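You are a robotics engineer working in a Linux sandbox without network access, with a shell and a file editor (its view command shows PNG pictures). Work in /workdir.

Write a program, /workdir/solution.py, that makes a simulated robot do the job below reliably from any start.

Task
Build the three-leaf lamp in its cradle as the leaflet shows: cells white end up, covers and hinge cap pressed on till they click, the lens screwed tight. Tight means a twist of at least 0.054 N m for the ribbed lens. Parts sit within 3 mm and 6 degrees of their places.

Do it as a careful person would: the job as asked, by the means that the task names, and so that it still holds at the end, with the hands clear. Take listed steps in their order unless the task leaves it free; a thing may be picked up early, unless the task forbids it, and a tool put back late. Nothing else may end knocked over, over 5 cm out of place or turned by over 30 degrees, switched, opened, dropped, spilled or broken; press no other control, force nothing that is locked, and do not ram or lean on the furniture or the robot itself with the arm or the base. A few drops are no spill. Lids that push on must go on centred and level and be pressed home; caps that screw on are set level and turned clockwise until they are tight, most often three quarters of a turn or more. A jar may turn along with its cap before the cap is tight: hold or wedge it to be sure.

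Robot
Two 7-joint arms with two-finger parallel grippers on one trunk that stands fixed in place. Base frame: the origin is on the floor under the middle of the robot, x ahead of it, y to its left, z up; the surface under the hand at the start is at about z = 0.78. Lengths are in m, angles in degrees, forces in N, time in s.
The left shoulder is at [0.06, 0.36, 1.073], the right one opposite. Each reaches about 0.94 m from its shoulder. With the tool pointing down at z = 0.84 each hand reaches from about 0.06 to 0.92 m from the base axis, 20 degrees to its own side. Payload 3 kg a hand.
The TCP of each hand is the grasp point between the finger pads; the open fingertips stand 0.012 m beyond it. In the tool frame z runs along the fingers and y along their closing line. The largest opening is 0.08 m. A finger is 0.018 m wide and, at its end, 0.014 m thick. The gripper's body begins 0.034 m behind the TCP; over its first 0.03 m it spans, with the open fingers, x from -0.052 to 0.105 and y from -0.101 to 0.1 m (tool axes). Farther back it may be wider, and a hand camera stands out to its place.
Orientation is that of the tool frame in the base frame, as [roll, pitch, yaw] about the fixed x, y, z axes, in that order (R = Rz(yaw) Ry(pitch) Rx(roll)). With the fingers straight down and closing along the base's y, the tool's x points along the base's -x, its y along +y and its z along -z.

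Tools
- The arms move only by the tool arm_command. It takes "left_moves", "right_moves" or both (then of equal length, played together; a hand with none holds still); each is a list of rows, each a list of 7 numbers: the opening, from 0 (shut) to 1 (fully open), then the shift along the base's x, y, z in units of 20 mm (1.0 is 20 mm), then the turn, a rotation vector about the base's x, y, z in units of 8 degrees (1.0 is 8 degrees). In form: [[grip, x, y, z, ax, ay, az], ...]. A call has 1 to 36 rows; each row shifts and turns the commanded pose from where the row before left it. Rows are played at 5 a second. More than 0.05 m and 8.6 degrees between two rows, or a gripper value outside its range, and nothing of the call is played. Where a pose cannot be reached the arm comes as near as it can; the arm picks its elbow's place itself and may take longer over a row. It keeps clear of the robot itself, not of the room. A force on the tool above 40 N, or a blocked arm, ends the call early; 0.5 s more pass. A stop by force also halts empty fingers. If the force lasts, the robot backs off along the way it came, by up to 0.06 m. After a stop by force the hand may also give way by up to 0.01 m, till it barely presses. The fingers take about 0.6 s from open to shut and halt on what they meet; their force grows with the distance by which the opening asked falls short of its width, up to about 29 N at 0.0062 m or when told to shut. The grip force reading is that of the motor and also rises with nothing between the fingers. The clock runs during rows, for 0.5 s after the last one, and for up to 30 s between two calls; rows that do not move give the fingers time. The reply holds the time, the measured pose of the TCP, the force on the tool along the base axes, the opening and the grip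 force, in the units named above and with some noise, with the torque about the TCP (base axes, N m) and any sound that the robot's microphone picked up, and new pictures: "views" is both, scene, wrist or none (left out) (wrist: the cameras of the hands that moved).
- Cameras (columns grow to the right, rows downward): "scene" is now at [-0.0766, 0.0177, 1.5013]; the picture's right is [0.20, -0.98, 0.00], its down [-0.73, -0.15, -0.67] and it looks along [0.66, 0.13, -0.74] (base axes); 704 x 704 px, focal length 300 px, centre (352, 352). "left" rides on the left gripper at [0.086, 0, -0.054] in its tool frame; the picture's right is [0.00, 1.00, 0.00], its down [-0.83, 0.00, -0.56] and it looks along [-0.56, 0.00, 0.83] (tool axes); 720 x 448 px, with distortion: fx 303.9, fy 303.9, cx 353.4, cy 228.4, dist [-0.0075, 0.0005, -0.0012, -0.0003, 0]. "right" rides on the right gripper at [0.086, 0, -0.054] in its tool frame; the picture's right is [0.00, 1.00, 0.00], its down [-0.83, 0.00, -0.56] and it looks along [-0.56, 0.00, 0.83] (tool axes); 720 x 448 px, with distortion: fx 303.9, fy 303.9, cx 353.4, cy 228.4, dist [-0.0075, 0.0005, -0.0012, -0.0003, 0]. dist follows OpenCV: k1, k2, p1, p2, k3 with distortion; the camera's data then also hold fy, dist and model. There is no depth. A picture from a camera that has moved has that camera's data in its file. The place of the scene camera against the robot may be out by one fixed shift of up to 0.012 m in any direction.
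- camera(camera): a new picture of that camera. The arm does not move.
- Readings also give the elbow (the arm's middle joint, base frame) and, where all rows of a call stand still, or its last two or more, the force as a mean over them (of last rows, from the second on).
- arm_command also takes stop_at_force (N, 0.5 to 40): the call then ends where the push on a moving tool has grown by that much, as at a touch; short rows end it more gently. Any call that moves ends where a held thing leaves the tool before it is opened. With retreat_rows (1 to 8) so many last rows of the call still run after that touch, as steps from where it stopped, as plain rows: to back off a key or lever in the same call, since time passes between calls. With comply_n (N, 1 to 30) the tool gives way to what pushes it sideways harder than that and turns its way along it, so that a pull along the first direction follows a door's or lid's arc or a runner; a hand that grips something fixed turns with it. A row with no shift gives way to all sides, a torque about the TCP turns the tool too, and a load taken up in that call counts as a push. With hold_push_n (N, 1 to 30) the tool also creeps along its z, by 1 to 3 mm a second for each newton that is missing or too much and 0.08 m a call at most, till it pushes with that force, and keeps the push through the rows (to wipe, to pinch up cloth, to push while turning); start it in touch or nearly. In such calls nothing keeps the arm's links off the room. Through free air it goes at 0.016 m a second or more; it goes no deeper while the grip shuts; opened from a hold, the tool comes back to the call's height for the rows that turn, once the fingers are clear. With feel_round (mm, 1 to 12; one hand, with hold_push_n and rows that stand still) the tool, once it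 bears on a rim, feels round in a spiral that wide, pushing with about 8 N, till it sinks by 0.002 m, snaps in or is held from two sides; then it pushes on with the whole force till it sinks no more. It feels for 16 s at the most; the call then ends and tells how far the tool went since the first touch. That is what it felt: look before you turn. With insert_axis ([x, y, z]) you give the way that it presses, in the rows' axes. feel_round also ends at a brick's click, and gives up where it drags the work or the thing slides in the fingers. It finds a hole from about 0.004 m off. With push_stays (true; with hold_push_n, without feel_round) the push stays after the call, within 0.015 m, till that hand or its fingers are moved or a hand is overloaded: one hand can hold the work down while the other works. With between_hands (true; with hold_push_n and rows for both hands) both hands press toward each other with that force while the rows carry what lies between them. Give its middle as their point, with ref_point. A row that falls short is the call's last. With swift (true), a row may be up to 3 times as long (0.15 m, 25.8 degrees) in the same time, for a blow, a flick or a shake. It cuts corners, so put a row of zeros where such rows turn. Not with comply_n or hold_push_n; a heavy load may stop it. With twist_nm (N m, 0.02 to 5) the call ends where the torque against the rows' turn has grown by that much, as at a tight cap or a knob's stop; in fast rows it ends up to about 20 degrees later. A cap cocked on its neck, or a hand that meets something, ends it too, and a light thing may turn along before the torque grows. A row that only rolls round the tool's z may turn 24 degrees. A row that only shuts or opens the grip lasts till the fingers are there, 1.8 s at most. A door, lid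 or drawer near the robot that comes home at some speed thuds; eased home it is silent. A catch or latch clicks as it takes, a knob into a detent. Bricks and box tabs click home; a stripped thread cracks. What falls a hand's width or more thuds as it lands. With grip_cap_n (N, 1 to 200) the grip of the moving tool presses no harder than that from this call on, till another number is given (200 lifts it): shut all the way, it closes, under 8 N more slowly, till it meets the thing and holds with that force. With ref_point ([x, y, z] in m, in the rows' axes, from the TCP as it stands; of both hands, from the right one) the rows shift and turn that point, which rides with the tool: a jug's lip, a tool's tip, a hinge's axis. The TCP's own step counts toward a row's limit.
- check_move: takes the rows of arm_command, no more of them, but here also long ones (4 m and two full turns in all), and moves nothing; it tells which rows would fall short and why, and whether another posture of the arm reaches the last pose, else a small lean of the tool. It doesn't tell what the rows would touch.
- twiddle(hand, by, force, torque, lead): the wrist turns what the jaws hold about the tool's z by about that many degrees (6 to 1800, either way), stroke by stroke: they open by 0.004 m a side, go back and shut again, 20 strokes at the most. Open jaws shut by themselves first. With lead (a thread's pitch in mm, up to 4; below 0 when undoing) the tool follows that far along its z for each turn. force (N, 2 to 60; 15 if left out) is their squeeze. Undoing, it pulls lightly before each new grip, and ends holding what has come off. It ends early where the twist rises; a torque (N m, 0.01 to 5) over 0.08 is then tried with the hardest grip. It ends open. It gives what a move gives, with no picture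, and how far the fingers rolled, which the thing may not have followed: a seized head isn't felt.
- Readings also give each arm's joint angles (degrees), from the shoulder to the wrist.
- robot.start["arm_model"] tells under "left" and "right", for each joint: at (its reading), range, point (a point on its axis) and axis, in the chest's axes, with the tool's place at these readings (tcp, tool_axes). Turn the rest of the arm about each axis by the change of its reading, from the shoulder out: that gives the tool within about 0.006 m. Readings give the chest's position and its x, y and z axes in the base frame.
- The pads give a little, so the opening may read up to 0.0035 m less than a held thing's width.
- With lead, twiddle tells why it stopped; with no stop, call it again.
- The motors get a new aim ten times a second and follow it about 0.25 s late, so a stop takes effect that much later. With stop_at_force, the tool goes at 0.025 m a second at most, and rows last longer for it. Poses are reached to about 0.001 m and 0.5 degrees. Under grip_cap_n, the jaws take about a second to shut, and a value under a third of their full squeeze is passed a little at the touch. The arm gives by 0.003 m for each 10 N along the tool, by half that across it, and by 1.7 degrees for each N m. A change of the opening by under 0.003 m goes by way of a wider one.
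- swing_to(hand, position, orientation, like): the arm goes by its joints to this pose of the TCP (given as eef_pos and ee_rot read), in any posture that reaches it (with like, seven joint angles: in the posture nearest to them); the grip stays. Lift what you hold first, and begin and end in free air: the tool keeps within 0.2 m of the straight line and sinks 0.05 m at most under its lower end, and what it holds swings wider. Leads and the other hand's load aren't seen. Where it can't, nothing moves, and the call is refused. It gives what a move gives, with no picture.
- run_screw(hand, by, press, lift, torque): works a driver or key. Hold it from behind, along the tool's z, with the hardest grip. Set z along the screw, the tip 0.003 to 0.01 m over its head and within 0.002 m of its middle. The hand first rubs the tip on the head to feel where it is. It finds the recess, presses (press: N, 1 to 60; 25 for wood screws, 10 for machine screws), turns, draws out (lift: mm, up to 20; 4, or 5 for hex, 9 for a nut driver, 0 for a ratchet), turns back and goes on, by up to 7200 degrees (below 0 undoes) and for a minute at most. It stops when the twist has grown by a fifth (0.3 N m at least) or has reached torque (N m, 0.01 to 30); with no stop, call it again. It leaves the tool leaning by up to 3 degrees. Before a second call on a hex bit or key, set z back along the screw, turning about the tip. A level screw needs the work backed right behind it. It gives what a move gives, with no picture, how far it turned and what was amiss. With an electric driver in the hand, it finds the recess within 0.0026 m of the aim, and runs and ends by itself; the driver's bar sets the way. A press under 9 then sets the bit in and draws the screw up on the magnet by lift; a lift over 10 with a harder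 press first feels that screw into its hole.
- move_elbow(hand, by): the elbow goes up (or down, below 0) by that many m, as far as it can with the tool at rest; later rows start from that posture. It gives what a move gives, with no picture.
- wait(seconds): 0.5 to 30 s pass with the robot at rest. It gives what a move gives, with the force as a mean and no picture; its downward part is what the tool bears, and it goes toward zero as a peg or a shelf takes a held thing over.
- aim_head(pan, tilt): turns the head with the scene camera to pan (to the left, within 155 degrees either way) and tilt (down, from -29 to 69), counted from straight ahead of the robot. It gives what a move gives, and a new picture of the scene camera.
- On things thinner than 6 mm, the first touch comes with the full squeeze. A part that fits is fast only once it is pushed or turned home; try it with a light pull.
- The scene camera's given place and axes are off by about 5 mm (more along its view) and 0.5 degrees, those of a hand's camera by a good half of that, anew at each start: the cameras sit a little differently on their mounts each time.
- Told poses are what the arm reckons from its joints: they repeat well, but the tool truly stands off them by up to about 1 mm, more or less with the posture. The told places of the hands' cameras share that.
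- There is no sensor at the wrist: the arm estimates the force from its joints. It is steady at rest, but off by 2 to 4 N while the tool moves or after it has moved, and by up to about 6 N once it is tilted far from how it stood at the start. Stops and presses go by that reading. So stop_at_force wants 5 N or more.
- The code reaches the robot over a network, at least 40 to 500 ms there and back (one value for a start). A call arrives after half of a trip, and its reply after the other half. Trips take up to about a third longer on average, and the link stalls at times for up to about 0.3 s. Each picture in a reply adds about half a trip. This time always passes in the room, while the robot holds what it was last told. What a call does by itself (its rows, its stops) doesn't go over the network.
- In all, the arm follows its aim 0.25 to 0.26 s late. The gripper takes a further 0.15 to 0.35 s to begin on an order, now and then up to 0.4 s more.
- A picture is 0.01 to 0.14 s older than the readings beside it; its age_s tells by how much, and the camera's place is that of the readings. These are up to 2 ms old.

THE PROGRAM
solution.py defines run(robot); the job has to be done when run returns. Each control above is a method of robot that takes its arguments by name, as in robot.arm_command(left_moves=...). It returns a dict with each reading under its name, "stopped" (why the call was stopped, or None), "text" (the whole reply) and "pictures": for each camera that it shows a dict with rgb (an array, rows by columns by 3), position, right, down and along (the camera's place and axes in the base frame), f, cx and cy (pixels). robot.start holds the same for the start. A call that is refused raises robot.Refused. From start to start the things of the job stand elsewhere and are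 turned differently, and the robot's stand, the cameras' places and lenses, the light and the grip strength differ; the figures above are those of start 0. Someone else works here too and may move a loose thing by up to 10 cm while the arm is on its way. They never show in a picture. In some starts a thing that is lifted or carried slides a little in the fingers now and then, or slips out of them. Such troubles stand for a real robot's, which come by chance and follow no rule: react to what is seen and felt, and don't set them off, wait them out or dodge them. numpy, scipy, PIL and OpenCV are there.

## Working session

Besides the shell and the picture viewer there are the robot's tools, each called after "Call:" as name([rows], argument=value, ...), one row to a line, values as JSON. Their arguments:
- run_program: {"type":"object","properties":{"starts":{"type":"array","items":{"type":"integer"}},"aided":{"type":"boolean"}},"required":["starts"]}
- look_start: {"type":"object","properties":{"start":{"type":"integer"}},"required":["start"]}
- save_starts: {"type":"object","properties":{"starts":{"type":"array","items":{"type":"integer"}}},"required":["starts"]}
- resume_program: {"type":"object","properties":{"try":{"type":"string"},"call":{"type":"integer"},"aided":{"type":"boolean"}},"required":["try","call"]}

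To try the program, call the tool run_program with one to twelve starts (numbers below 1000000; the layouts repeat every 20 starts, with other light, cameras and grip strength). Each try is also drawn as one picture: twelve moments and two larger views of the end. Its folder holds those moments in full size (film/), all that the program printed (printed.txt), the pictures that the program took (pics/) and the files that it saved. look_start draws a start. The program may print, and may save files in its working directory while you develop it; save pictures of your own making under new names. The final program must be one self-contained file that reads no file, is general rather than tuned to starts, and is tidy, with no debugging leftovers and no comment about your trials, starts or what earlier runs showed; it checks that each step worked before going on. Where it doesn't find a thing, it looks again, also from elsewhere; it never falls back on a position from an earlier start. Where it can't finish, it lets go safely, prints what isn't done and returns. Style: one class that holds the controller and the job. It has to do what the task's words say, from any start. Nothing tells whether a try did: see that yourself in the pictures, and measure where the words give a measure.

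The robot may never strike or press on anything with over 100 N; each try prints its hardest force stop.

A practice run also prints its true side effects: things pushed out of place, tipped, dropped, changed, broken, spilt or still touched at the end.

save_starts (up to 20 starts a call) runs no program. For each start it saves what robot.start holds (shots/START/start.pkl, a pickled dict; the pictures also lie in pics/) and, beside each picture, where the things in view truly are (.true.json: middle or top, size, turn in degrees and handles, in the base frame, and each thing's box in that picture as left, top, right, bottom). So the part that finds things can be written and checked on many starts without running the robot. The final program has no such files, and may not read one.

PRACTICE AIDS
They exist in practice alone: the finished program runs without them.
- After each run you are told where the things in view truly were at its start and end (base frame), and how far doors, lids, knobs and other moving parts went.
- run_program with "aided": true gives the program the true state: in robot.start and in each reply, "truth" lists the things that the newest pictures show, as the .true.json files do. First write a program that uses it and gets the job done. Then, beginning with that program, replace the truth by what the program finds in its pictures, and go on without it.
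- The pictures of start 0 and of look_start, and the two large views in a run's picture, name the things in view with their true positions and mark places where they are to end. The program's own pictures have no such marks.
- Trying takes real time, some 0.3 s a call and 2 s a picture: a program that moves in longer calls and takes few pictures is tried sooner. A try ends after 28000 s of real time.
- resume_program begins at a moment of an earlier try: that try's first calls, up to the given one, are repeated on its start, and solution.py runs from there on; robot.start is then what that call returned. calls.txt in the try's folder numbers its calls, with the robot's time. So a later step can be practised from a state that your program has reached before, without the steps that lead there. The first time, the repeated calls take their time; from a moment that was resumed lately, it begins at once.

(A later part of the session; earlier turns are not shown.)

Call:
run_program(starts=[1,2,4,5,7,9], aided=true)

```text
start 1: the program ran to its end; ended at 590 s after 469 calls; force stops 0; side effects: none; picture: runs/020_start1/film.png
truly, at the start (base frame, m): orange hub middle [0.739, 0.21, 0.825], turned -70.0 degrees; purple cell middle [0.603, 0.245, 0.813], turned -90.0 degrees; grey leaf middle [0.634, 0.314, 0.794], turned -16.0 degrees; light strip middle [0.597, -0.205, 0.8], turned -90.0 degrees; purple cell middle [0.603, 0.2, 0.813], turned -90.0 degrees; grey leaf middle [0.676, 0.43, 0.786], turned -133.0 degrees; light strip middle [0.675, -0.205, 0.8], turned -90.0 degrees; purple cell middle [0.627, 0.143, 0.813], turned -19.0 degrees; grey leaf middle [0.778, 0.32, 0.794], turned -145.0 degrees; light strip middle [0.753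, -0.205, 0.8], turned -90.0 degrees; opal cover middle [0.564, -0.321, 0.794], turned -20.0 degrees; opal cover middle [0.675, -0.322, 0.794], turned -90.0 degrees; opal cover middle [0.703, -0.466, 0.786], turned 123.0 degrees; orange hinge cap middle [0.743, 0.096, 0.801], turned -90.0 degrees; ribbed lens middle [0.743, -0.092, 0.801], turned -90.0 degrees; battery middle [0.588, -0.631, 0.793], turned -4.0 degrees
truly, at the end (base frame, m): orange hub middle [0.647, 0.005, 0.833], turned 30.0 degrees; purple cell middle [0.658, -0.013, 0.857], turned -91.0 degrees; grey leaf middle [0.73, 0.0, 0.863], turned 1.0 degrees; light strip middle [0.736, 0.001, 0.862], turned -179.0 degrees; purple cell middle [0.658, 0.012, 0.857], turned -88.0 degrees; grey leaf middle [0.612, 0.068, 0.863], turned 119.0 degrees; light strip middle [0.609, 0.075, 0.862], turned -61.0 degrees; purple cell middle [0.636, -0.001, 0.857], turned -21.0 degrees; grey leaf middle [0.611, -0.07, 0.863], turned -120.0 degrees; light strip middle [0.608, -0.075, 0.862], turned 61.0 degrees; opal cover middle [0.609, 0.074, 0.872], turned 119.0 degrees; opal cover middle [0.736, 0.0, 0.872], turned -179.0 degrees; opal cover middle [0.608, -0.075, 0.872], turned 60.0 degrees; orange hinge cap middle [0.743, 0.096, 0.801], turned -90.0 degrees; ribbed lens middle [0.743, -0.092, 0.801], turned -90.0 degrees; lamp cradle middle [0.672, 0.0, 0.825], turned -90.0 degrees
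truly, parts that move: battery lead turns from 0 (shut) to 110 (open) degrees: -0 at the start, -0 to -0 on the way, -0 at the end; green press button slides from 0 (shut) to 5 (open) mm: -0 at the start, -0 to -0 on the way, -0 at the end; driver board turns from 0 (shut) to 170 (open) degrees: -0 at the start, -0 to -0 on the way, -0 at the end
setback: the right hand did not get where it was sent (None)
setback: no hand can take the cap to its place
setback: no hand can take the cap to its place
setback: no hand can take the cap to its place
setback: no hand can take the cap to its place
dev stop

start 2: the program ran to its end; ended at 682 s after 389 calls; force stops 1, the hardest at 40 N; side effects: none; picture: runs/020_start2/film.png
truly, at the start (base frame, m): orange hub middle [0.639, 0.16, 0.825], turned -70.0 degrees; purple cell middle [0.521, 0.344, 0.805], turned -85.0 degrees; grey leaf middle [0.713, 0.328, 0.791], turned -98.0 degrees; light strip middle [0.497, -0.255, 0.8], turned -90.0 degrees; purple cell middle [0.511, 0.131, 0.813], turned -100.0 degrees; grey leaf middle [0.575, 0.265, 0.794], turned 90.0 degrees; light strip middle [0.575, -0.255, 0.8], turned -90.0 degrees; purple cell middle [0.524, 0.088, 0.813], turned 2.0 degrees; grey leaf middle [0.653, 0.265, 0.794], turned 90.0 degrees; light strip middle [0.653, -0.255, 0.8], turned -90.0 degrees; opal cover middle [0.462, -0.454, 0.791], turned 93.0 degrees; opal cover middle [0.575, -0.372, 0.794], turned -90.0 degrees; opal cover middle [0.671, -0.396, 0.794], turned -84.0 degrees; orange hinge cap middle [0.643, 0.046, 0.801], turned -90.0 degrees; ribbed lens middle [0.643, -0.142, 0.801], turned -90.0 degrees; lamp cradle middle [0.572, -0.05, 0.825], turned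 -90.0 degrees
truly, at the end (base frame, m): orange hub middle [0.548, -0.044, 0.833], turned 28.0 degrees; purple cell middle [0.559, -0.037, 0.857], turned -99.0 degrees; grey leaf middle [0.513, 0.02, 0.863], turned 120.0 degrees; light strip middle [0.638, -0.052, 0.862], turned 179.0 degrees; purple cell middle [0.558, -0.063, 0.857], turned -89.0 degrees; grey leaf middle [0.631, -0.052, 0.863], turned -1.0 degrees; light strip middle [0.51, 0.026, 0.862], turned -60.0 degrees; purple cell middle [0.537, -0.05, 0.857], turned -45.0 degrees; grey leaf middle [0.51, -0.118, 0.863], turned -120.0 degrees; light strip middle [0.507, -0.123, 0.862], turned 60.0 degrees; opal cover middle [0.507, -0.123, 0.872], turned 59.0 degrees; opal cover middle [0.638, -0.053, 0.872], turned 179.0 degrees; opal cover middle [0.51, 0.025, 0.872], turned -60.0 degrees; orange hinge cap middle [0.552, -0.05, 0.881], turned 162.0 degrees; ribbed lens middle [0.552, -0.05, 0.901], turned -109.0 degrees; battery middle [0.488, -0.681, 0.793], turned -4.0 degrees
truly, parts that move: battery lead turns from 0 (shut) to 110 (open) degrees: -0 at the start, -0 to -0 on the way, -0 at the end; green press button slides from 0 (shut) to 5 (open) mm: -0 at the start, -0 to -0 on the way, -0 at the end
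setback: the leaf is not where it was
setback: the right hand did not get where it was sent (None)
the lamp is built

start 4: the program ran to its end; ended at 353 s after 192 calls; force stops 0; side effects: none; picture: runs/020_start4/film.png
truly, at the start (base frame, m): orange hub middle [0.628, 0.16, 0.825], turned -86.0 degrees; purple cell middle [0.637, 0.25, 0.813], turned -156.0 degrees; grey leaf middle [0.497, 0.315, 0.793], turned -74.0 degrees; light strip middle [0.547, -0.255, 0.8], turned -90.0 degrees; purple cell middle [0.553, 0.15, 0.813], turned -90.0 degrees; grey leaf middle [0.657, 0.387, 0.786], turned 2.0 degrees; light strip middle [0.625, -0.255, 0.8], turned -90.0 degrees; purple cell middle [0.553, 0.105, 0.813], turned -90.0 degrees; grey leaf middle [0.773, 0.304, 0.792], turned -41.0 degrees; light strip middle [0.703, -0.255, 0.8], turned -90.0 degrees; opal cover middle [0.57, -0.505, 0.786], turned 150.0 degrees; opal cover middle [0.714, -0.351, 0.794], turned 87.0 degrees; opal cover middle [0.747, -0.444, 0.791], turned 166.0 degrees; orange hinge cap middle [0.693, 0.046, 0.801], turned -90.0 degrees; ribbed lens middle [0.521, -0.372, 0.801], turned -60.0 degrees; lamp cradle middle [0.622, -0.05, 0.825], turned -90.0 degrees
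truly, at the end (base frame, m): orange hub middle [0.597, -0.045, 0.833], turned 30.0 degrees; purple cell middle [0.586, -0.051, 0.857], turned 146.0 degrees; grey leaf middle [0.561, 0.018, 0.863], turned 119.0 degrees; light strip middle [0.547, -0.255, 0.8], turned -90.0 degrees; purple cell middle [0.608, -0.063, 0.857], turned -75.0 degrees; grey leaf middle [0.68, -0.05, 0.863], turned 1.0 degrees; light strip middle [0.625, -0.255, 0.8], turned -90.0 degrees; purple cell middle [0.608, -0.038, 0.857], turned -75.0 degrees; grey leaf middle [0.773, 0.304, 0.792], turned -41.0 degrees; light strip middle [0.703, -0.255, 0.8], turned -90.0 degrees; opal cover middle [0.57, -0.505, 0.786], turned 150.0 degrees; opal cover middle [0.714, -0.351, 0.794], turned 87.0 degrees; opal cover middle [0.747, -0.444, 0.791], turned 166.0 degrees; orange hinge cap middle [0.693, 0.046, 0.801], turned -90.0 degrees; ribbed lens middle [0.521, -0.372, 0.801], turned -60.0 degrees; empty housing middle [0.986, 0.348, 0.812], turned -35.0 degrees
truly, parts that move: battery lead turns from 0 (shut) to 110 (open) degrees: -0 at the start, -0 to -0 on the way, -0 at the end
setback: no hand can take the leaf to its place
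setback: no hand can take the leaf to its place
setback: no hand can take the leaf to its place
setback: no hand can take the leaf to its place
setback: no hand can take the leaf to its place
dev stop

start 5: the program ran to its end; ended at 390 s after 208 calls; force stops 0; side effects: none; picture: runs/020_start5/film.png
truly, at the start (base frame, m): orange hub middle [0.639, 0.26, 0.825], turned -70.0 degrees; purple cell middle [0.503, 0.295, 0.813], turned -90.0 degrees; grey leaf middle [0.472, 0.436, 0.794], turned 58.0 degrees; light strip middle [0.497, -0.155, 0.8], turned -90.0 degrees; purple cell middle [0.503, 0.25, 0.813], turned -90.0 degrees; grey leaf middle [0.575, 0.365, 0.794], turned 90.0 degrees; light strip middle [0.575, -0.155, 0.8], turned -90.0 degrees; purple cell middle [0.524, 0.204, 0.813], turned 100.0 degrees; grey leaf middle [0.728, 0.403, 0.786], turned 94.0 degrees; light strip middle [0.653, -0.155, 0.8], turned -90.0 degrees; opal cover middle [0.497, -0.272, 0.794], turned -90.0 degrees; opal cover middle [0.575, -0.272, 0.794], turned -90.0 degrees; opal cover middle [0.644, -0.357, 0.791], turned 97.0 degrees; orange hinge cap middle [0.643, 0.146, 0.801], turned -90.0 degrees; ribbed lens middle [0.748, -0.226, 0.793], turned -103.0 degrees; lamp cradle middle [0.572, 0.05, 0.825], turned -90.0 degrees
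truly, at the end (base frame, m): orange hub middle [0.548, 0.056, 0.833], turned 29.0 degrees; purple cell middle [0.536, 0.05, 0.857], turned -166.0 degrees; grey leaf middle [0.631, 0.05, 0.863], turned 0.0 degrees; light strip middle [0.497, -0.155, 0.8], turned -90.0 degrees; purple cell middle [0.558, 0.037, 0.857], turned -91.0 degrees; grey leaf middle [0.575, 0.365, 0.794], turned 90.0 degrees; light strip middle [0.575, -0.155, 0.8], turned -90.0 degrees; purple cell middle [0.558, 0.062, 0.857], turned 115.0 degrees; grey leaf middle [0.512, 0.119, 0.863], turned 120.0 degrees; light strip middle [0.653, -0.155, 0.8], turned -90.0 degrees; opal cover middle [0.497, -0.272, 0.794], turned -90.0 degrees; opal cover middle [0.575, -0.272, 0.794], turned -90.0 degrees; opal cover middle [0.644, -0.357, 0.791], turned 97.0 degrees; orange hinge cap middle [0.643, 0.146, 0.801], turned -90.0 degrees; ribbed lens middle [0.748, -0.226, 0.793], turned -103.0 degrees; lamp cradle middle [0.572, 0.05, 0.825], turned -90.0 degrees
truly, parts that move: battery lead turns from 0 (shut) to 110 (open) degrees: -0 at the start, -0 to -0 on the way, -0 at the end; green press button slides from 0 (shut) to 5 (open) mm: -0 at the start, -0 to -0 on the way, -0 at the end
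setback: no hand can take the leaf to its place
setback: no hand can take the leaf to its place
setback: no hand can take the leaf to its place
setback: no hand can take the leaf to its place
setback: no hand can take the leaf to its place
dev stop

start 7: the program ran to its end; ended at 730 s after 383 calls; force stops 0; side effects: none; picture: runs/020_start7/film.png
truly, at the start (base frame, m): orange hub middle [0.639, 0.16, 0.825], turned -70.0 degrees; purple cell middle [0.503, 0.195, 0.813], turned -90.0 degrees; grey leaf middle [0.477, 0.326, 0.794], turned -129.0 degrees; light strip middle [0.497, -0.255, 0.8], turned -90.0 degrees; purple cell middle [0.503, 0.15, 0.813], turned -90.0 degrees; grey leaf middle [0.585, 0.328, 0.794], turned -73.0 degrees; light strip middle [0.575, -0.255, 0.8], turned -90.0 degrees; purple cell middle [0.535, 0.099, 0.813], turned 118.0 degrees; grey leaf middle [0.678, 0.332, 0.794], turned -102.0 degrees; light strip middle [0.653, -0.255, 0.8], turned -90.0 degrees; opal cover middle [0.459, -0.371, 0.794], turned -5.0 degrees; opal cover middle [0.617, -0.504, 0.786], turned 167.0 degrees; opal cover middle [0.721, -0.336, 0.791], turned -18.0 degrees; orange hinge cap middle [0.643, 0.046, 0.801], turned -90.0 degrees; ribbed lens middle [0.558, -0.424, 0.801], turned -54.0 degrees; lamp leaflet middle [0.807, 0.023, 0.913], turned -90.0 degrees
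truly, at the end (base frame, m): orange hub middle [0.548, -0.044, 0.833], turned 28.0 degrees; purple cell middle [0.558, -0.063, 0.857], turned -92.0 degrees; grey leaf middle [0.631, -0.051, 0.863], turned -1.0 degrees; light strip middle [0.639, -0.051, 0.862], turned 179.0 degrees; purple cell middle [0.559, -0.037, 0.857], turned -77.0 degrees; grey leaf middle [0.513, 0.02, 0.863], turned 120.0 degrees; light strip middle [0.509, 0.026, 0.862], turned -60.0 degrees; purple cell middle [0.537, -0.049, 0.857], turned 98.0 degrees; grey leaf middle [0.51, -0.118, 0.863], turned -120.0 degrees; light strip middle [0.507, -0.124, 0.862], turned 60.0 degrees; opal cover middle [0.509, 0.026, 0.872], turned 120.0 degrees; opal cover middle [0.638, -0.052, 0.872], turned 179.0 degrees; opal cover middle [0.507, -0.123, 0.872], turned 60.0 degrees; orange hinge cap middle [0.551, -0.05, 0.881], turned 95.0 degrees; ribbed lens middle [0.551, -0.05, 0.901], turned -26.0 degrees; battery middle [0.488, -0.68, 0.793], turned -4.0 degrees
truly, parts that move: battery lead turns from 0 (shut) to 110 (open) degrees: -0 at the start, -0 to -0 on the way, -0 at the end; green press button slides from 0 (shut) to 5 (open) mm: -0 at the start, -0 to -0 on the way, -0 at the end; driver board turns from 0 (shut) to 170 (open) degrees: -0 at the start, -0 to -0 on the way, -0 at the end
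setback: the right hand did not get where it was sent (None)
setback: no hand can take the cover to its place
setback: the cap is not where it was
the lamp is built

start 9: the program ran to its end; ended at 403 s after 277 calls; force stops 0; side effects: none; picture: runs/020_start9/film.png
truly, at the start (base frame, m): orange hub middle [0.739, 0.21, 0.825], turned -70.0 degrees; purple cell middle [0.689, 0.285, 0.813], turned -35.0 degrees; grey leaf middle [0.587, 0.386, 0.794], turned 138.0 degrees; light strip middle [0.597, -0.205, 0.8], turned -90.0 degrees; purple cell middle [0.603, 0.2, 0.813], turned -90.0 degrees; grey leaf middle [0.761, 0.397, 0.792], turned 32.0 degrees; light strip middle [0.675, -0.205, 0.8], turned -90.0 degrees; purple cell middle [0.603, 0.155, 0.813], turned -90.0 degrees; grey leaf middle [0.8, 0.314, 0.794], turned -9.0 degrees; light strip middle [0.753, -0.205, 0.8], turned -90.0 degrees; opal cover middle [0.597, -0.322, 0.794], turned -90.0 degrees; opal cover middle [0.773, -0.448, 0.786], turned -137.0 degrees; opal cover middle [0.696, -0.33, 0.794], turned -18.0 degrees; orange hinge cap middle [0.743, 0.096, 0.801], turned -90.0 degrees; ribbed lens middle [0.743, -0.092, 0.801], turned -90.0 degrees; lamp cradle middle [0.672, 0.0, 0.825], turned -90.0 degrees
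truly, at the end (base frame, m): orange hub middle [0.648, 0.006, 0.833], turned 30.0 degrees; purple cell middle [0.658, 0.014, 0.857], turned -35.0 degrees; grey leaf middle [0.611, -0.068, 0.863], turned -120.0 degrees; light strip middle [0.738, 0.0, 0.862], turned 180.0 degrees; purple cell middle [0.637, 0.0, 0.857], turned -145.0 degrees; grey leaf middle [0.73, 0.001, 0.863], turned 0.0 degrees; light strip middle [0.608, 0.076, 0.862], turned -61.0 degrees; purple cell middle [0.658, -0.012, 0.857], turned -92.0 degrees; grey leaf middle [0.612, 0.069, 0.863], turned 119.0 degrees; light strip middle [0.614, -0.128, 0.792], turned 46.0 degrees; opal cover middle [0.597, -0.322, 0.794], turned -90.0 degrees; opal cover middle [0.773, -0.448, 0.786], turned -137.0 degrees; opal cover middle [0.696, -0.33, 0.794], turned -18.0 degrees; orange hinge cap middle [0.743, 0.096, 0.801], turned -90.0 degrees; ribbed lens middle [0.743, -0.092, 0.801], turned -90.0 degrees; lamp cradle middle [0.672, 0.0, 0.825], turned -90.0 degrees
truly, parts that move: battery lead turns from 0 (shut) to 110 (open) degrees: -0 at the start, -0 to -0 on the way, -0 at the end; green press button slides from 0 (shut) to 5 (open) mm: -0 at the start, -0 to -0 on the way, -0 at the end
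setback: the strip slipped out of the fingers
setback: no hand can take the strip to its place
setback: no hand can take the strip to its place
setback: no hand can take the strip to its place
setback: no hand can take the strip to its place
dev stop
```

```bash
cd /workdir; ls; ls runs | tail -30; wc -l src/* dev/*; cat mk.sh
```

```text
__pycache__
dev
mk.sh
pics
runs
shots
solution.py
src
start0
v
002_start0
003_start0
004_start12
005_start12
006_start12
007_start12
008_start12
009_start12
010_start12
011_start12
012_start20
012_start23
012_start24
012_start28
012_start37
012_start39
013_start13
014_start13
015_start13
016_start13
017_start13
018_start13
019_start13
020_start1
020_start2
020_start4
020_start5
020_start7
020_start9
   230 src/a_geom.py
   113 src/b_models.py
   184 src/c_vision.py
   188 src/d_detect.py
   178 src/e_plan.py
   512 src/f_job.py
    33 dev/ba.py
    71 dev/base.py
     0 dev/cal0.pkl
     0 dev/cal12.pkl
     7 dev/data.py
    24 dev/e0.py
     8 dev/e1.py
    31 dev/e2.py
   100 dev/lib.py
    57 dev/meas.py
    13 dev/mont.py
     1 dev/mount_start0.pkl
     0 dev/mount_start12.pkl
     0 dev/mount_start20.pkl
     1 dev/mount_start23.pkl
     0 dev/mount_start24.pkl
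     1 dev/mount_start28.pkl
     1 dev/mount_start37.pkl
     0 dev/mount_start39.pkl
    62 dev/opt.py
     8 dev/sh.py
    18 dev/t1.py
    15 dev/t10.py
    14 dev/t11.py
    23 dev/t12.py
    16 dev/t13.py
    18 dev/t14.py
    17 dev/t15.py
    31 dev/t16.py
    12 dev/t17.py
     5 dev/t2.py
    11 dev/t20.py
    30 dev/t21.py
    31 dev/t22.py
    21 dev/t23.py
    10 dev/t24.py
    13 dev/t25.py
    15 dev/t26.py
    18 dev/t3.py
    20 dev/t4.py
    26 dev/t5.py
     9 dev/t6.py
    15 dev/t7.py
    41 dev/t8.py
     8 dev/t9.py
    96 dev/wrap.py
  2356 total
#!/bin/bash
# usage: mk.sh dev [max setbacks] | final
cd /workdir
cat src/[a-f]_*.py > solution.py
if [ "$1" = dev ]; then echo "MAX_SETBACKS = ${2:-3}" >> solution.py; cat dev/wrap.py >> solution.py; fi
python -m py_compile solution.py && wc -l solution.py
```

```bash
cd /workdir; cat src/a_geom.py src/b_models.py
```

```text
"""Builds the three-leaf lamp in its cradle with two arms and their hand cameras.

Lengths are in mm and angles in degrees. A pose is a 4 x 4 matrix in the base frame.
Every part is modelled as a few convex solids; the same models serve to find the parts in
pictures, to measure how they sit in the fingers, and to keep the hands clear of things.
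"""
from contextlib import suppress
from functools import lru_cache
from types import SimpleNamespace as Record

import cv2
import numpy as np
from numpy.linalg import inv, norm
from scipy.spatial import ConvexHull
from scipy.spatial.transform import Rotation


# ---------------------------------------------------------------- poses

def shift(x=0.0, y=0.0, z=0.0):
    pose = np.eye(4)
    pose[:3, 3] = x, y, z
    return pose


def spin(vector):
    """The turn about the origin by a rotation vector."""
    pose = np.eye(4)
    pose[:3, :3] = cv2.Rodrigues(np.radians(np.asarray(vector, float)))[0]
    return pose


def turn(axis, angle):
    return spin([angle * (axis == name) for name in "xyz"])


def rotvec(pose):
    return Rotation.from_matrix(pose[:3, :3]).as_rotvec(degrees=True)


def carry(pose, points):
    return np.asarray(points) @ pose[:3, :3].T + pose[:3, 3]


def placed(pose, point):
    """The orientation of pose, at point."""
    return shift(*(np.asarray(point) - pose[:3, 3])) @ pose


def angle_between(a, b):
    return np.degrees(np.arctan2(norm(np.cross(a, b)), np.dot(a, b)))


def unit(vectors):
    return vectors / np.maximum(norm(vectors, axis=-1, keepdims=True), 1e-9)


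def heading(vector):
    return np.degrees(np.arctan2(vector[1], vector[0]))


def wrap(angle, period=360.0):
    return (angle + period / 2) % period - period / 2


def facing(direction):
    """The shortest turn that takes z to the direction."""
    return spin(unit(np.cross(UP, direction)) * angle_between(UP, direction))


UP = np.array([0.0, 0.0, 1.0])
DOWN = turn("y", 180)


# ---------------------------------------------------------------- solids

COLOURS = ["any", "orange", "purple", "white", "dark", "tan", "bright"]


def solid(points, colour=None, hides=True):
    """A convex solid. Without a colour its edges are not looked for in pictures."""
    return Record(points=np.asarray(points, float), colour=colour, hides=hides)


def box(xs, ys, zs, colour=None):
    return solid([(x, y, z) for x in xs for y in ys for z in zs], colour)


def ring(radius, z, sides=36):
    angles = np.linspace(0, 2 * np.pi, sides, endpoint=False)
    radius *= 2 / (1 + np.cos(np.pi / sides))
    return np.c_[radius * np.cos(angles), radius * np.sin(angles), np.full(sides, z)]


def lathe(profile, colour=None, sides=36, hides=True):
    return solid(np.vstack([ring(radius, z, sides) for radius, z in profile]), colour, hides)


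def outline(length, width, corner, z):
    """A rectangle with round corners."""
    arc = [(np.cos(a), np.sin(a)) for a in np.linspace(0, np.pi / 2, 4)]
    quarter = np.array([(length / 2 + corner * (c - 1), width / 2 + corner * (s - 1), z) for c, s in arc])
    half = np.vstack([quarter, quarter[::-1] * (-1, 1, 1)])
    return np.vstack([half, half * (-1, -1, 1)])


def slab(length, width, corner, profile, colour, hides=True):
    layers = [outline(length - 2 * inset, width - 2 * inset, corner - inset, z) for inset, z in profile]
    return solid(np.vstack(layers), colour, hides)


def moved(pose, solids):
    return [solid(carry(pose, s.points), s.colour, s.hides) for s in solids]


def threefold(solids):
    return [s for angle in (0, 120, 240) for s in moved(turn("z", angle), solids)]


def loop(points, normal=UP):
    """A closed line that shows on a face, as edges."""
    return [(a, b, normal, normal) for a, b in zip(points, np.roll(points, -1, axis=0))]


def hull_edges(hull):
    for face, neighbours in enumerate(hull.neighbors):
        for corner, other in enumerate(neighbours):
            first, second = hull.equations[[face, other], :3]
            if other > face and first @ second < 0.99999:
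                a, b = hull.points[np.delete(hull.simplices[face], corner)]
                yield a, b, first, second


def edge_points(edges, colour):
    """Rows of point, step along the edge, the normals of its two faces, and colour."""
    rows = [np.empty((0, 13))]
    for a, b, first, second in edges:
        count = max(1, round(norm(b - a) / 1.2))
        points = a + np.outer((np.arange(count) + 0.5) / count, b - a)
        rows.append(np.c_[points, np.tile(np.r_[(b - a) / count, first, second, COLOURS.index(colour)], (count, 1))])
    return np.vstack(rows)


def flush(rows, hull):
    """Which edge points show no edge, because the hull carries one of their faces on."""
    def inside(one, two):
        points = rows[:, :3] + 0.3 * (one * rows[:, 6:9] + two * rows[:, 9:12])
        return (points @ hull.equations[:, :3].T + hull.equations[:, 3]).max(1) < 0

    return (inside(1, -1) | inside(-1, 1)) & ~inside(1, 1)


def skin(hull, spacing):
    """Points spread over the faces of a hull."""
    points = []
    for corners in hull.points[hull.simplices]:
        apex = np.argmax(norm(np.roll(corners, 1, 0) - np.roll(corners, -1, 0), axis=1))
        a, b, c = np.roll(corners, -apex, 0)
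        u, v = np.meshgrid(*(np.linspace(0, 1, int(norm(p - a) / spacing) + 2) for p in (b, c)))
        points.append(a + np.c_[u[u + v < 1.001], v[u + v < 1.001]] @ np.array([b - a, c - a]))
    points = np.vstack(points)
    return points[np.unique((points / (0.6 * spacing)).round(), axis=0, return_index=True)[1]]


def shape(solids, marks=(), mark_colour="any", spacing=3.0):
    """Solids and marks, with their planes, points along their edges and points on their skin."""
    hulls = [ConvexHull(s.points) for s in solids]
    rows = [edge_points(marks, mark_colour)]
    for s, hull in zip(solids, hulls):
        if s.colour:
            own = edge_points(hull_edges(hull), s.colour)
            for other, other_hull in zip(solids, hulls):
                if other is not s and other.colour == s.colour:
                    own = own[~flush(own, other_hull)]
            rows.append(own)
    rows = np.vstack(rows)
    bend = (rows[:, 6:9] * rows[:, 9:12]).sum(1)
    planes = [np.unique(hull.equations.round(4), axis=0) for s, hull in zip(solids, hulls) if s.hides]
    corners = np.vstack([s.points for s in solids])
    middle = (corners.min(0) + corners.max(0)) / 2 * (0, 0, 1)
    return Record(
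        solids=solids, corners=corners, low=corners.min(0), high=corners.max(0), middle=middle,
        radius=norm(corners - middle, axis=1).max(),
        planes=np.vstack(planes).astype(np.float32), starts=np.cumsum([0] + [len(p) for p in planes[:-1]]),
        points=rows[:, :3], steps=rows[:, 3:6], first=rows[:, 6:9], second=rows[:, 9:12], colours=rows[:, 12],
        sharp=(bend < 0.6) | (bend > 0.99999), main=np.bincount(rows[:, 12].astype(int), minlength=1).argmax(),
        skin=np.vstack([skin(hull, spacing) for hull in hulls]) if spacing else corners)


def thing(kind, form, pose):
    return Record(kind=kind, form=form, pose=pose, merit=0.7, flat=False, refusals=0)


def centre(item):
    return carry(item.pose, item.form.middle)


def distances(form, points):
    """How far points (in the frame of the form) lie outside it; negative inside."""
    heights = points.astype(np.float32) @ form.planes[:, :3].T + form.planes[:, 3]
    return np.maximum.reduceat(heights, form.starts, axis=1).min(1)


def hidden(points, eye, item, margin):
    """Which points the item, grown by margin, hides from the eye."""
    back = inv(item.pose)
    points, eye, form = carry(back, points), carry(back, eye), item.form
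    rays, to_middle = points - eye, form.middle - eye
    along = np.clip(rays @ to_middle / (rays * rays).sum(1), 0, 1)
    result = norm(along[:, None] * rays - to_middle, axis=1) < form.radius + 1
    if result.any():
        near = points[result].astype(np.float32) @ form.planes[:, :3].T + form.planes[:, 3] - margin
        far = (form.planes[:, :3] @ eye + form.planes[:, 3] - margin).astype(np.float32)
        cross = near / np.where(near == far, 1, near - far)
        enter = np.where(near > 0, np.where(far > 0, 2, cross), 0)
        leave = np.where(far > 0, np.where(near > 0, -1, cross), 1)
        result[result] = (np.maximum.reduceat(enter, form.starts, axis=1)
                          < np.minimum.reduceat(leave, form.starts, axis=1)).any(1)
    return result


def clearance(points, things, enough):
    """How far the points stay from the things, up to enough; negative where they reach in."""
    least = enough
    for item in things:
        local = carry(inv(item.pose), points)
        local = local[((local > item.form.low - enough) & (local < item.form.high + enough)).all(1)]
        if len(local):
            least = min(least, float(distances(item.form, local).min()))
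    return least


# ---------------------------------------------------------------- models

def hub_form():
    fork = []
    for ys in ((4.6, 7.5), (-7.5, -4.6)):
        foot = [(x, y, z) for y in ys for x, z in ((26, 58.6), (37.7, 58.6), (41.5, 62.4), (41.5, 65.6), (26, 65.6))]
        fork += [solid(foot, "orange"), box((26, 32.2), ys, (65.6, 72.4), "orange"), box((36, 41.5), ys, (65.6, 72.4), "orange")]
    body = [(15.2, 27), (25.7, 34.8), (28, 39.4), (28, 71.8)]
    holes = [edge for angle in (60, 180, 300) for edge in loop(carry(turn("z", angle) @ shift(x=14.5), ring(7.4, 71.8, 20)))]
    return shape([lathe([(4.5, 0), (12.9, 7.5), (12.9, 27)], "any", 24), lathe(body),
                  lathe(body + [(24.2, 75)], "orange", hides=False), *threefold(fork)], holes + loop(ring(22.9, 75)))


def cell_form():
    return shape([lathe([(5.8, 0), (7, 1.2), (7, 42.6)], "purple", 24), lathe([(7, 42.6), (7, 47.2)], "white", 24),
                  lathe([(7, 47.2), (7, 48), (6.6, 48.4)], "purple", 24)], loop(ring(4.6, 48.4, 20)), spacing=2)


def leaf_form():
    walls = [box((-41, 41), (17.5 * s, 19.5 * s), (1, 12.5)) for s in (-1, 1)]
    walls += [box((39.5 * s, 41.5 * s), (-18, 18), (1, 12.5)) for s in (-1, 1)]
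    pin = moved(shift(50.8, 0, 7.5) @ turn("x", 90), [lathe([(1.5, 3.8 * s), (1.5, 9.1 * s)], "white", 12) for s in (-1, 1)])
    body = slab(84, 40, 4.5, [(2.7, 0), (0.8, 0.8), (0, 2.7), (0, 12.3), (0.7, 13)], "dark", hides=False)
    return shape([body, box((-40, 40), (-18, 18), (0.5, 3)), box((41.9, 54.6), (-3.8, 3.8), (4.3, 11.4), "dark"), *walls, *pin],
                 loop(outline(77.4, 33.4, 2, 12.8)))


def strip_form():
    return shape([box((-37, 37), (-15, 15), (0, 1.6), "white"), box((-4, 4), (-6, 6), (1.6, 5.2), "dark")])


def cover_form():
    return shape([slab(84, 40, 3.2, [(1.7, 4), (0.5, 4.5), (0, 5.7), (0, 10.5), (0.75, 12.25), (2.5, 13)], "white"),
                  box((-38, 38), (-16, 16), (0, 4), "white")])


def cap_form():
    return shape([lathe([(41, 0), (41, 2)], "orange", 48), lathe([(26.9, 2), (26.9, 18), (26, 19)], "orange"),
                  lathe([(22.1, 19), (22.1, 25.6)], "orange"), lathe([(19.6, 25.6), (19.6, 26.3)], "white")],
                 loop(ring(24.5, 0), -UP))


def lens_form():
    return shape([lathe([(25.5, 0), (25.5, 16.3), (23.8, 19.6), (19, 23.3), (11, 25.4), (3, 26)], "white")],
                 loop(ring(22.5, 0), -UP))


def cradle_form():
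    arm = [box((22, 124), (-19.9, 19.9), (7.7, 8), "white"), box((62.3, 120), (-12.9, 12.9), (8, 69.2), "tan"),
           box((108.3, 120), (-24.3, 24.3), (62, 69.2), "tan"),
           *(box((108.3, 120), (21.3 * s, 24.3 * s), (69.2, 75.2), "tan") for s in (-1, 1))]
    pins = [s for y in (-11, 11) for s in moved(shift(36.2, y), [lathe([(2.4, 8), (2.4, 71)], "any", 10)])]
    return shape([lathe([(34, 7.7), (34, 8)], "white"), lathe([(21.9, 8), (21.9, 34)], "tan"), *pins, *threefold(arm)],
                 loop(ring(13.4, 34)))


def finger_solids(opening):
    tip = [(x, y, z) for x, z in ((-9, -6), (9, -6), (-9, 9), (9, 9), (-5, 12), (5, 12)) for y in (0, 14.5)]
    link = [(x, y, z) for x in (-10, 10) for y, z in ((8, -6), (14.5, -6), (27, -22), (27, -34), (11, -34), (11, -22))]
    return [solid(np.add(points, (0, opening / 2, 0)) * (1, side, 1)) for points in (tip, link) for side in (-1, 1)]


@lru_cache(maxsize=None)
def finger_form(opening):
    return shape(finger_solids(opening), spacing=3.5)


def body_form():
    """The gripper's body with its camera and the wrist, in the tool frame."""
    return shape([box((-22, 22), (-102, 102), (-105, -34)), box((-31, 31), (-45, 45), (-105, -70)),
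                  box((-52, -20), (-17, 17), (-85, -43)), box((20, 106), (-19, 19), (-100, -44)),
                  lathe([(46, -250), (46, -105)], sides=10), box((-30, 30), (-95, 95), (-150, -105))], spacing=8)


def pad_form(opening):
    """The borders of the black finger pads as the hand's camera sees them."""
    lines = [((9, 9.3, -5), (9, 9.3, 7.5), (1, 1, 0)), ((7, 8.75, -6), (-8, 8.75, -6), (0, 1, -1.5)),
             ((9, 0, 8.55), (9, 8, 8.55), (1, 0, 0.9)), ((-9.3, 1, -6), (-9.3, 7.5, -6), (-0.4, 0, -1))]
    marks = [((np.add(a, (0, opening / 2, 0))) * side, np.add(b, (0, opening / 2, 0)) * side, *[unit(out * side)] * 2)
             for a, b, out in lines for side in np.array([(1, 1, 1), (1, -1, 1)])]
    return shape([box((-1, 1), (-1, 1), (-1, 1))], marks, "dark")


def holders_form():
    rings = [s for x, y, radius, top in ((82, 208, 19.8, 24), (-48, 155, 11.4, 16), (-48, 200, 11.4, 16), (-48, 245, 11.4, 16))
             for s in moved(shift(x, y), [lathe([(radius, 0), (radius, top)], "tan", 20)])]
    risers = [box((x - 10, x + 10), (y - 5, y + 5), (0, 9.5), "tan") for x in (-54, 24, 102) for y in (-229, -181)]
    return shape(rings + risers, spacing=None)


def leaflet_form():
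    face = [(x, y, z) for y in (-210, 210) for x, z in ((0, 0), (0, 4), (167, 265), (171, 263), (6, 0))]
    return shape([solid(face, "white"), box((3, 190), (-210, 210), (0, 2), "white")], spacing=None)


def surroundings_form():
    """The press, its button and the trays of other work, all to be kept clear of."""
    return shape([box((255, 560), (-570, -380), (-8, 500)), box((256, 336), (-382, -301), (-8, 59)),
                  box((277, 315), (-360, -322), (59, 80)), box((233, 258), (-362, -330), (-8, 30)),
                  box((262, 340), (-310, -255), (-8, 65)),
                  box((-100, 240), (-900, -575), (-8, 30)), box((-100, 240), (765, 1000), (-8, 90)),
                  box((320, 700), (330, 1000), (-8, 65))], spacing=None)


FORMS = {
    "hub": hub_form(), "cell": cell_form(), "leaf": leaf_form(), "strip": strip_form(), "cover": cover_form(),
    "cap": cap_form(), "lens": lens_form(), "cradle": cradle_form(), "holders": holders_form(),
    "body": body_form(), "pads": pad_form(80), "leaflet": leaflet_form(), "surroundings": surroundings_form(),
    "board": shape([box((-96, 144), (-380, 380), (-8, 0), "tan"), box((-96, 144), (-380, 380), (-60, 0))], spacing=None),
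    "bench": shape([box((-135, 700), (-1000, 1000), (-80, -8))], spacing=None),
    "rails": shape([box(xs, (-1000, 1000), (-9, -8), "white") for xs in ((-150, -131), (223, 245))], spacing=None)}
```

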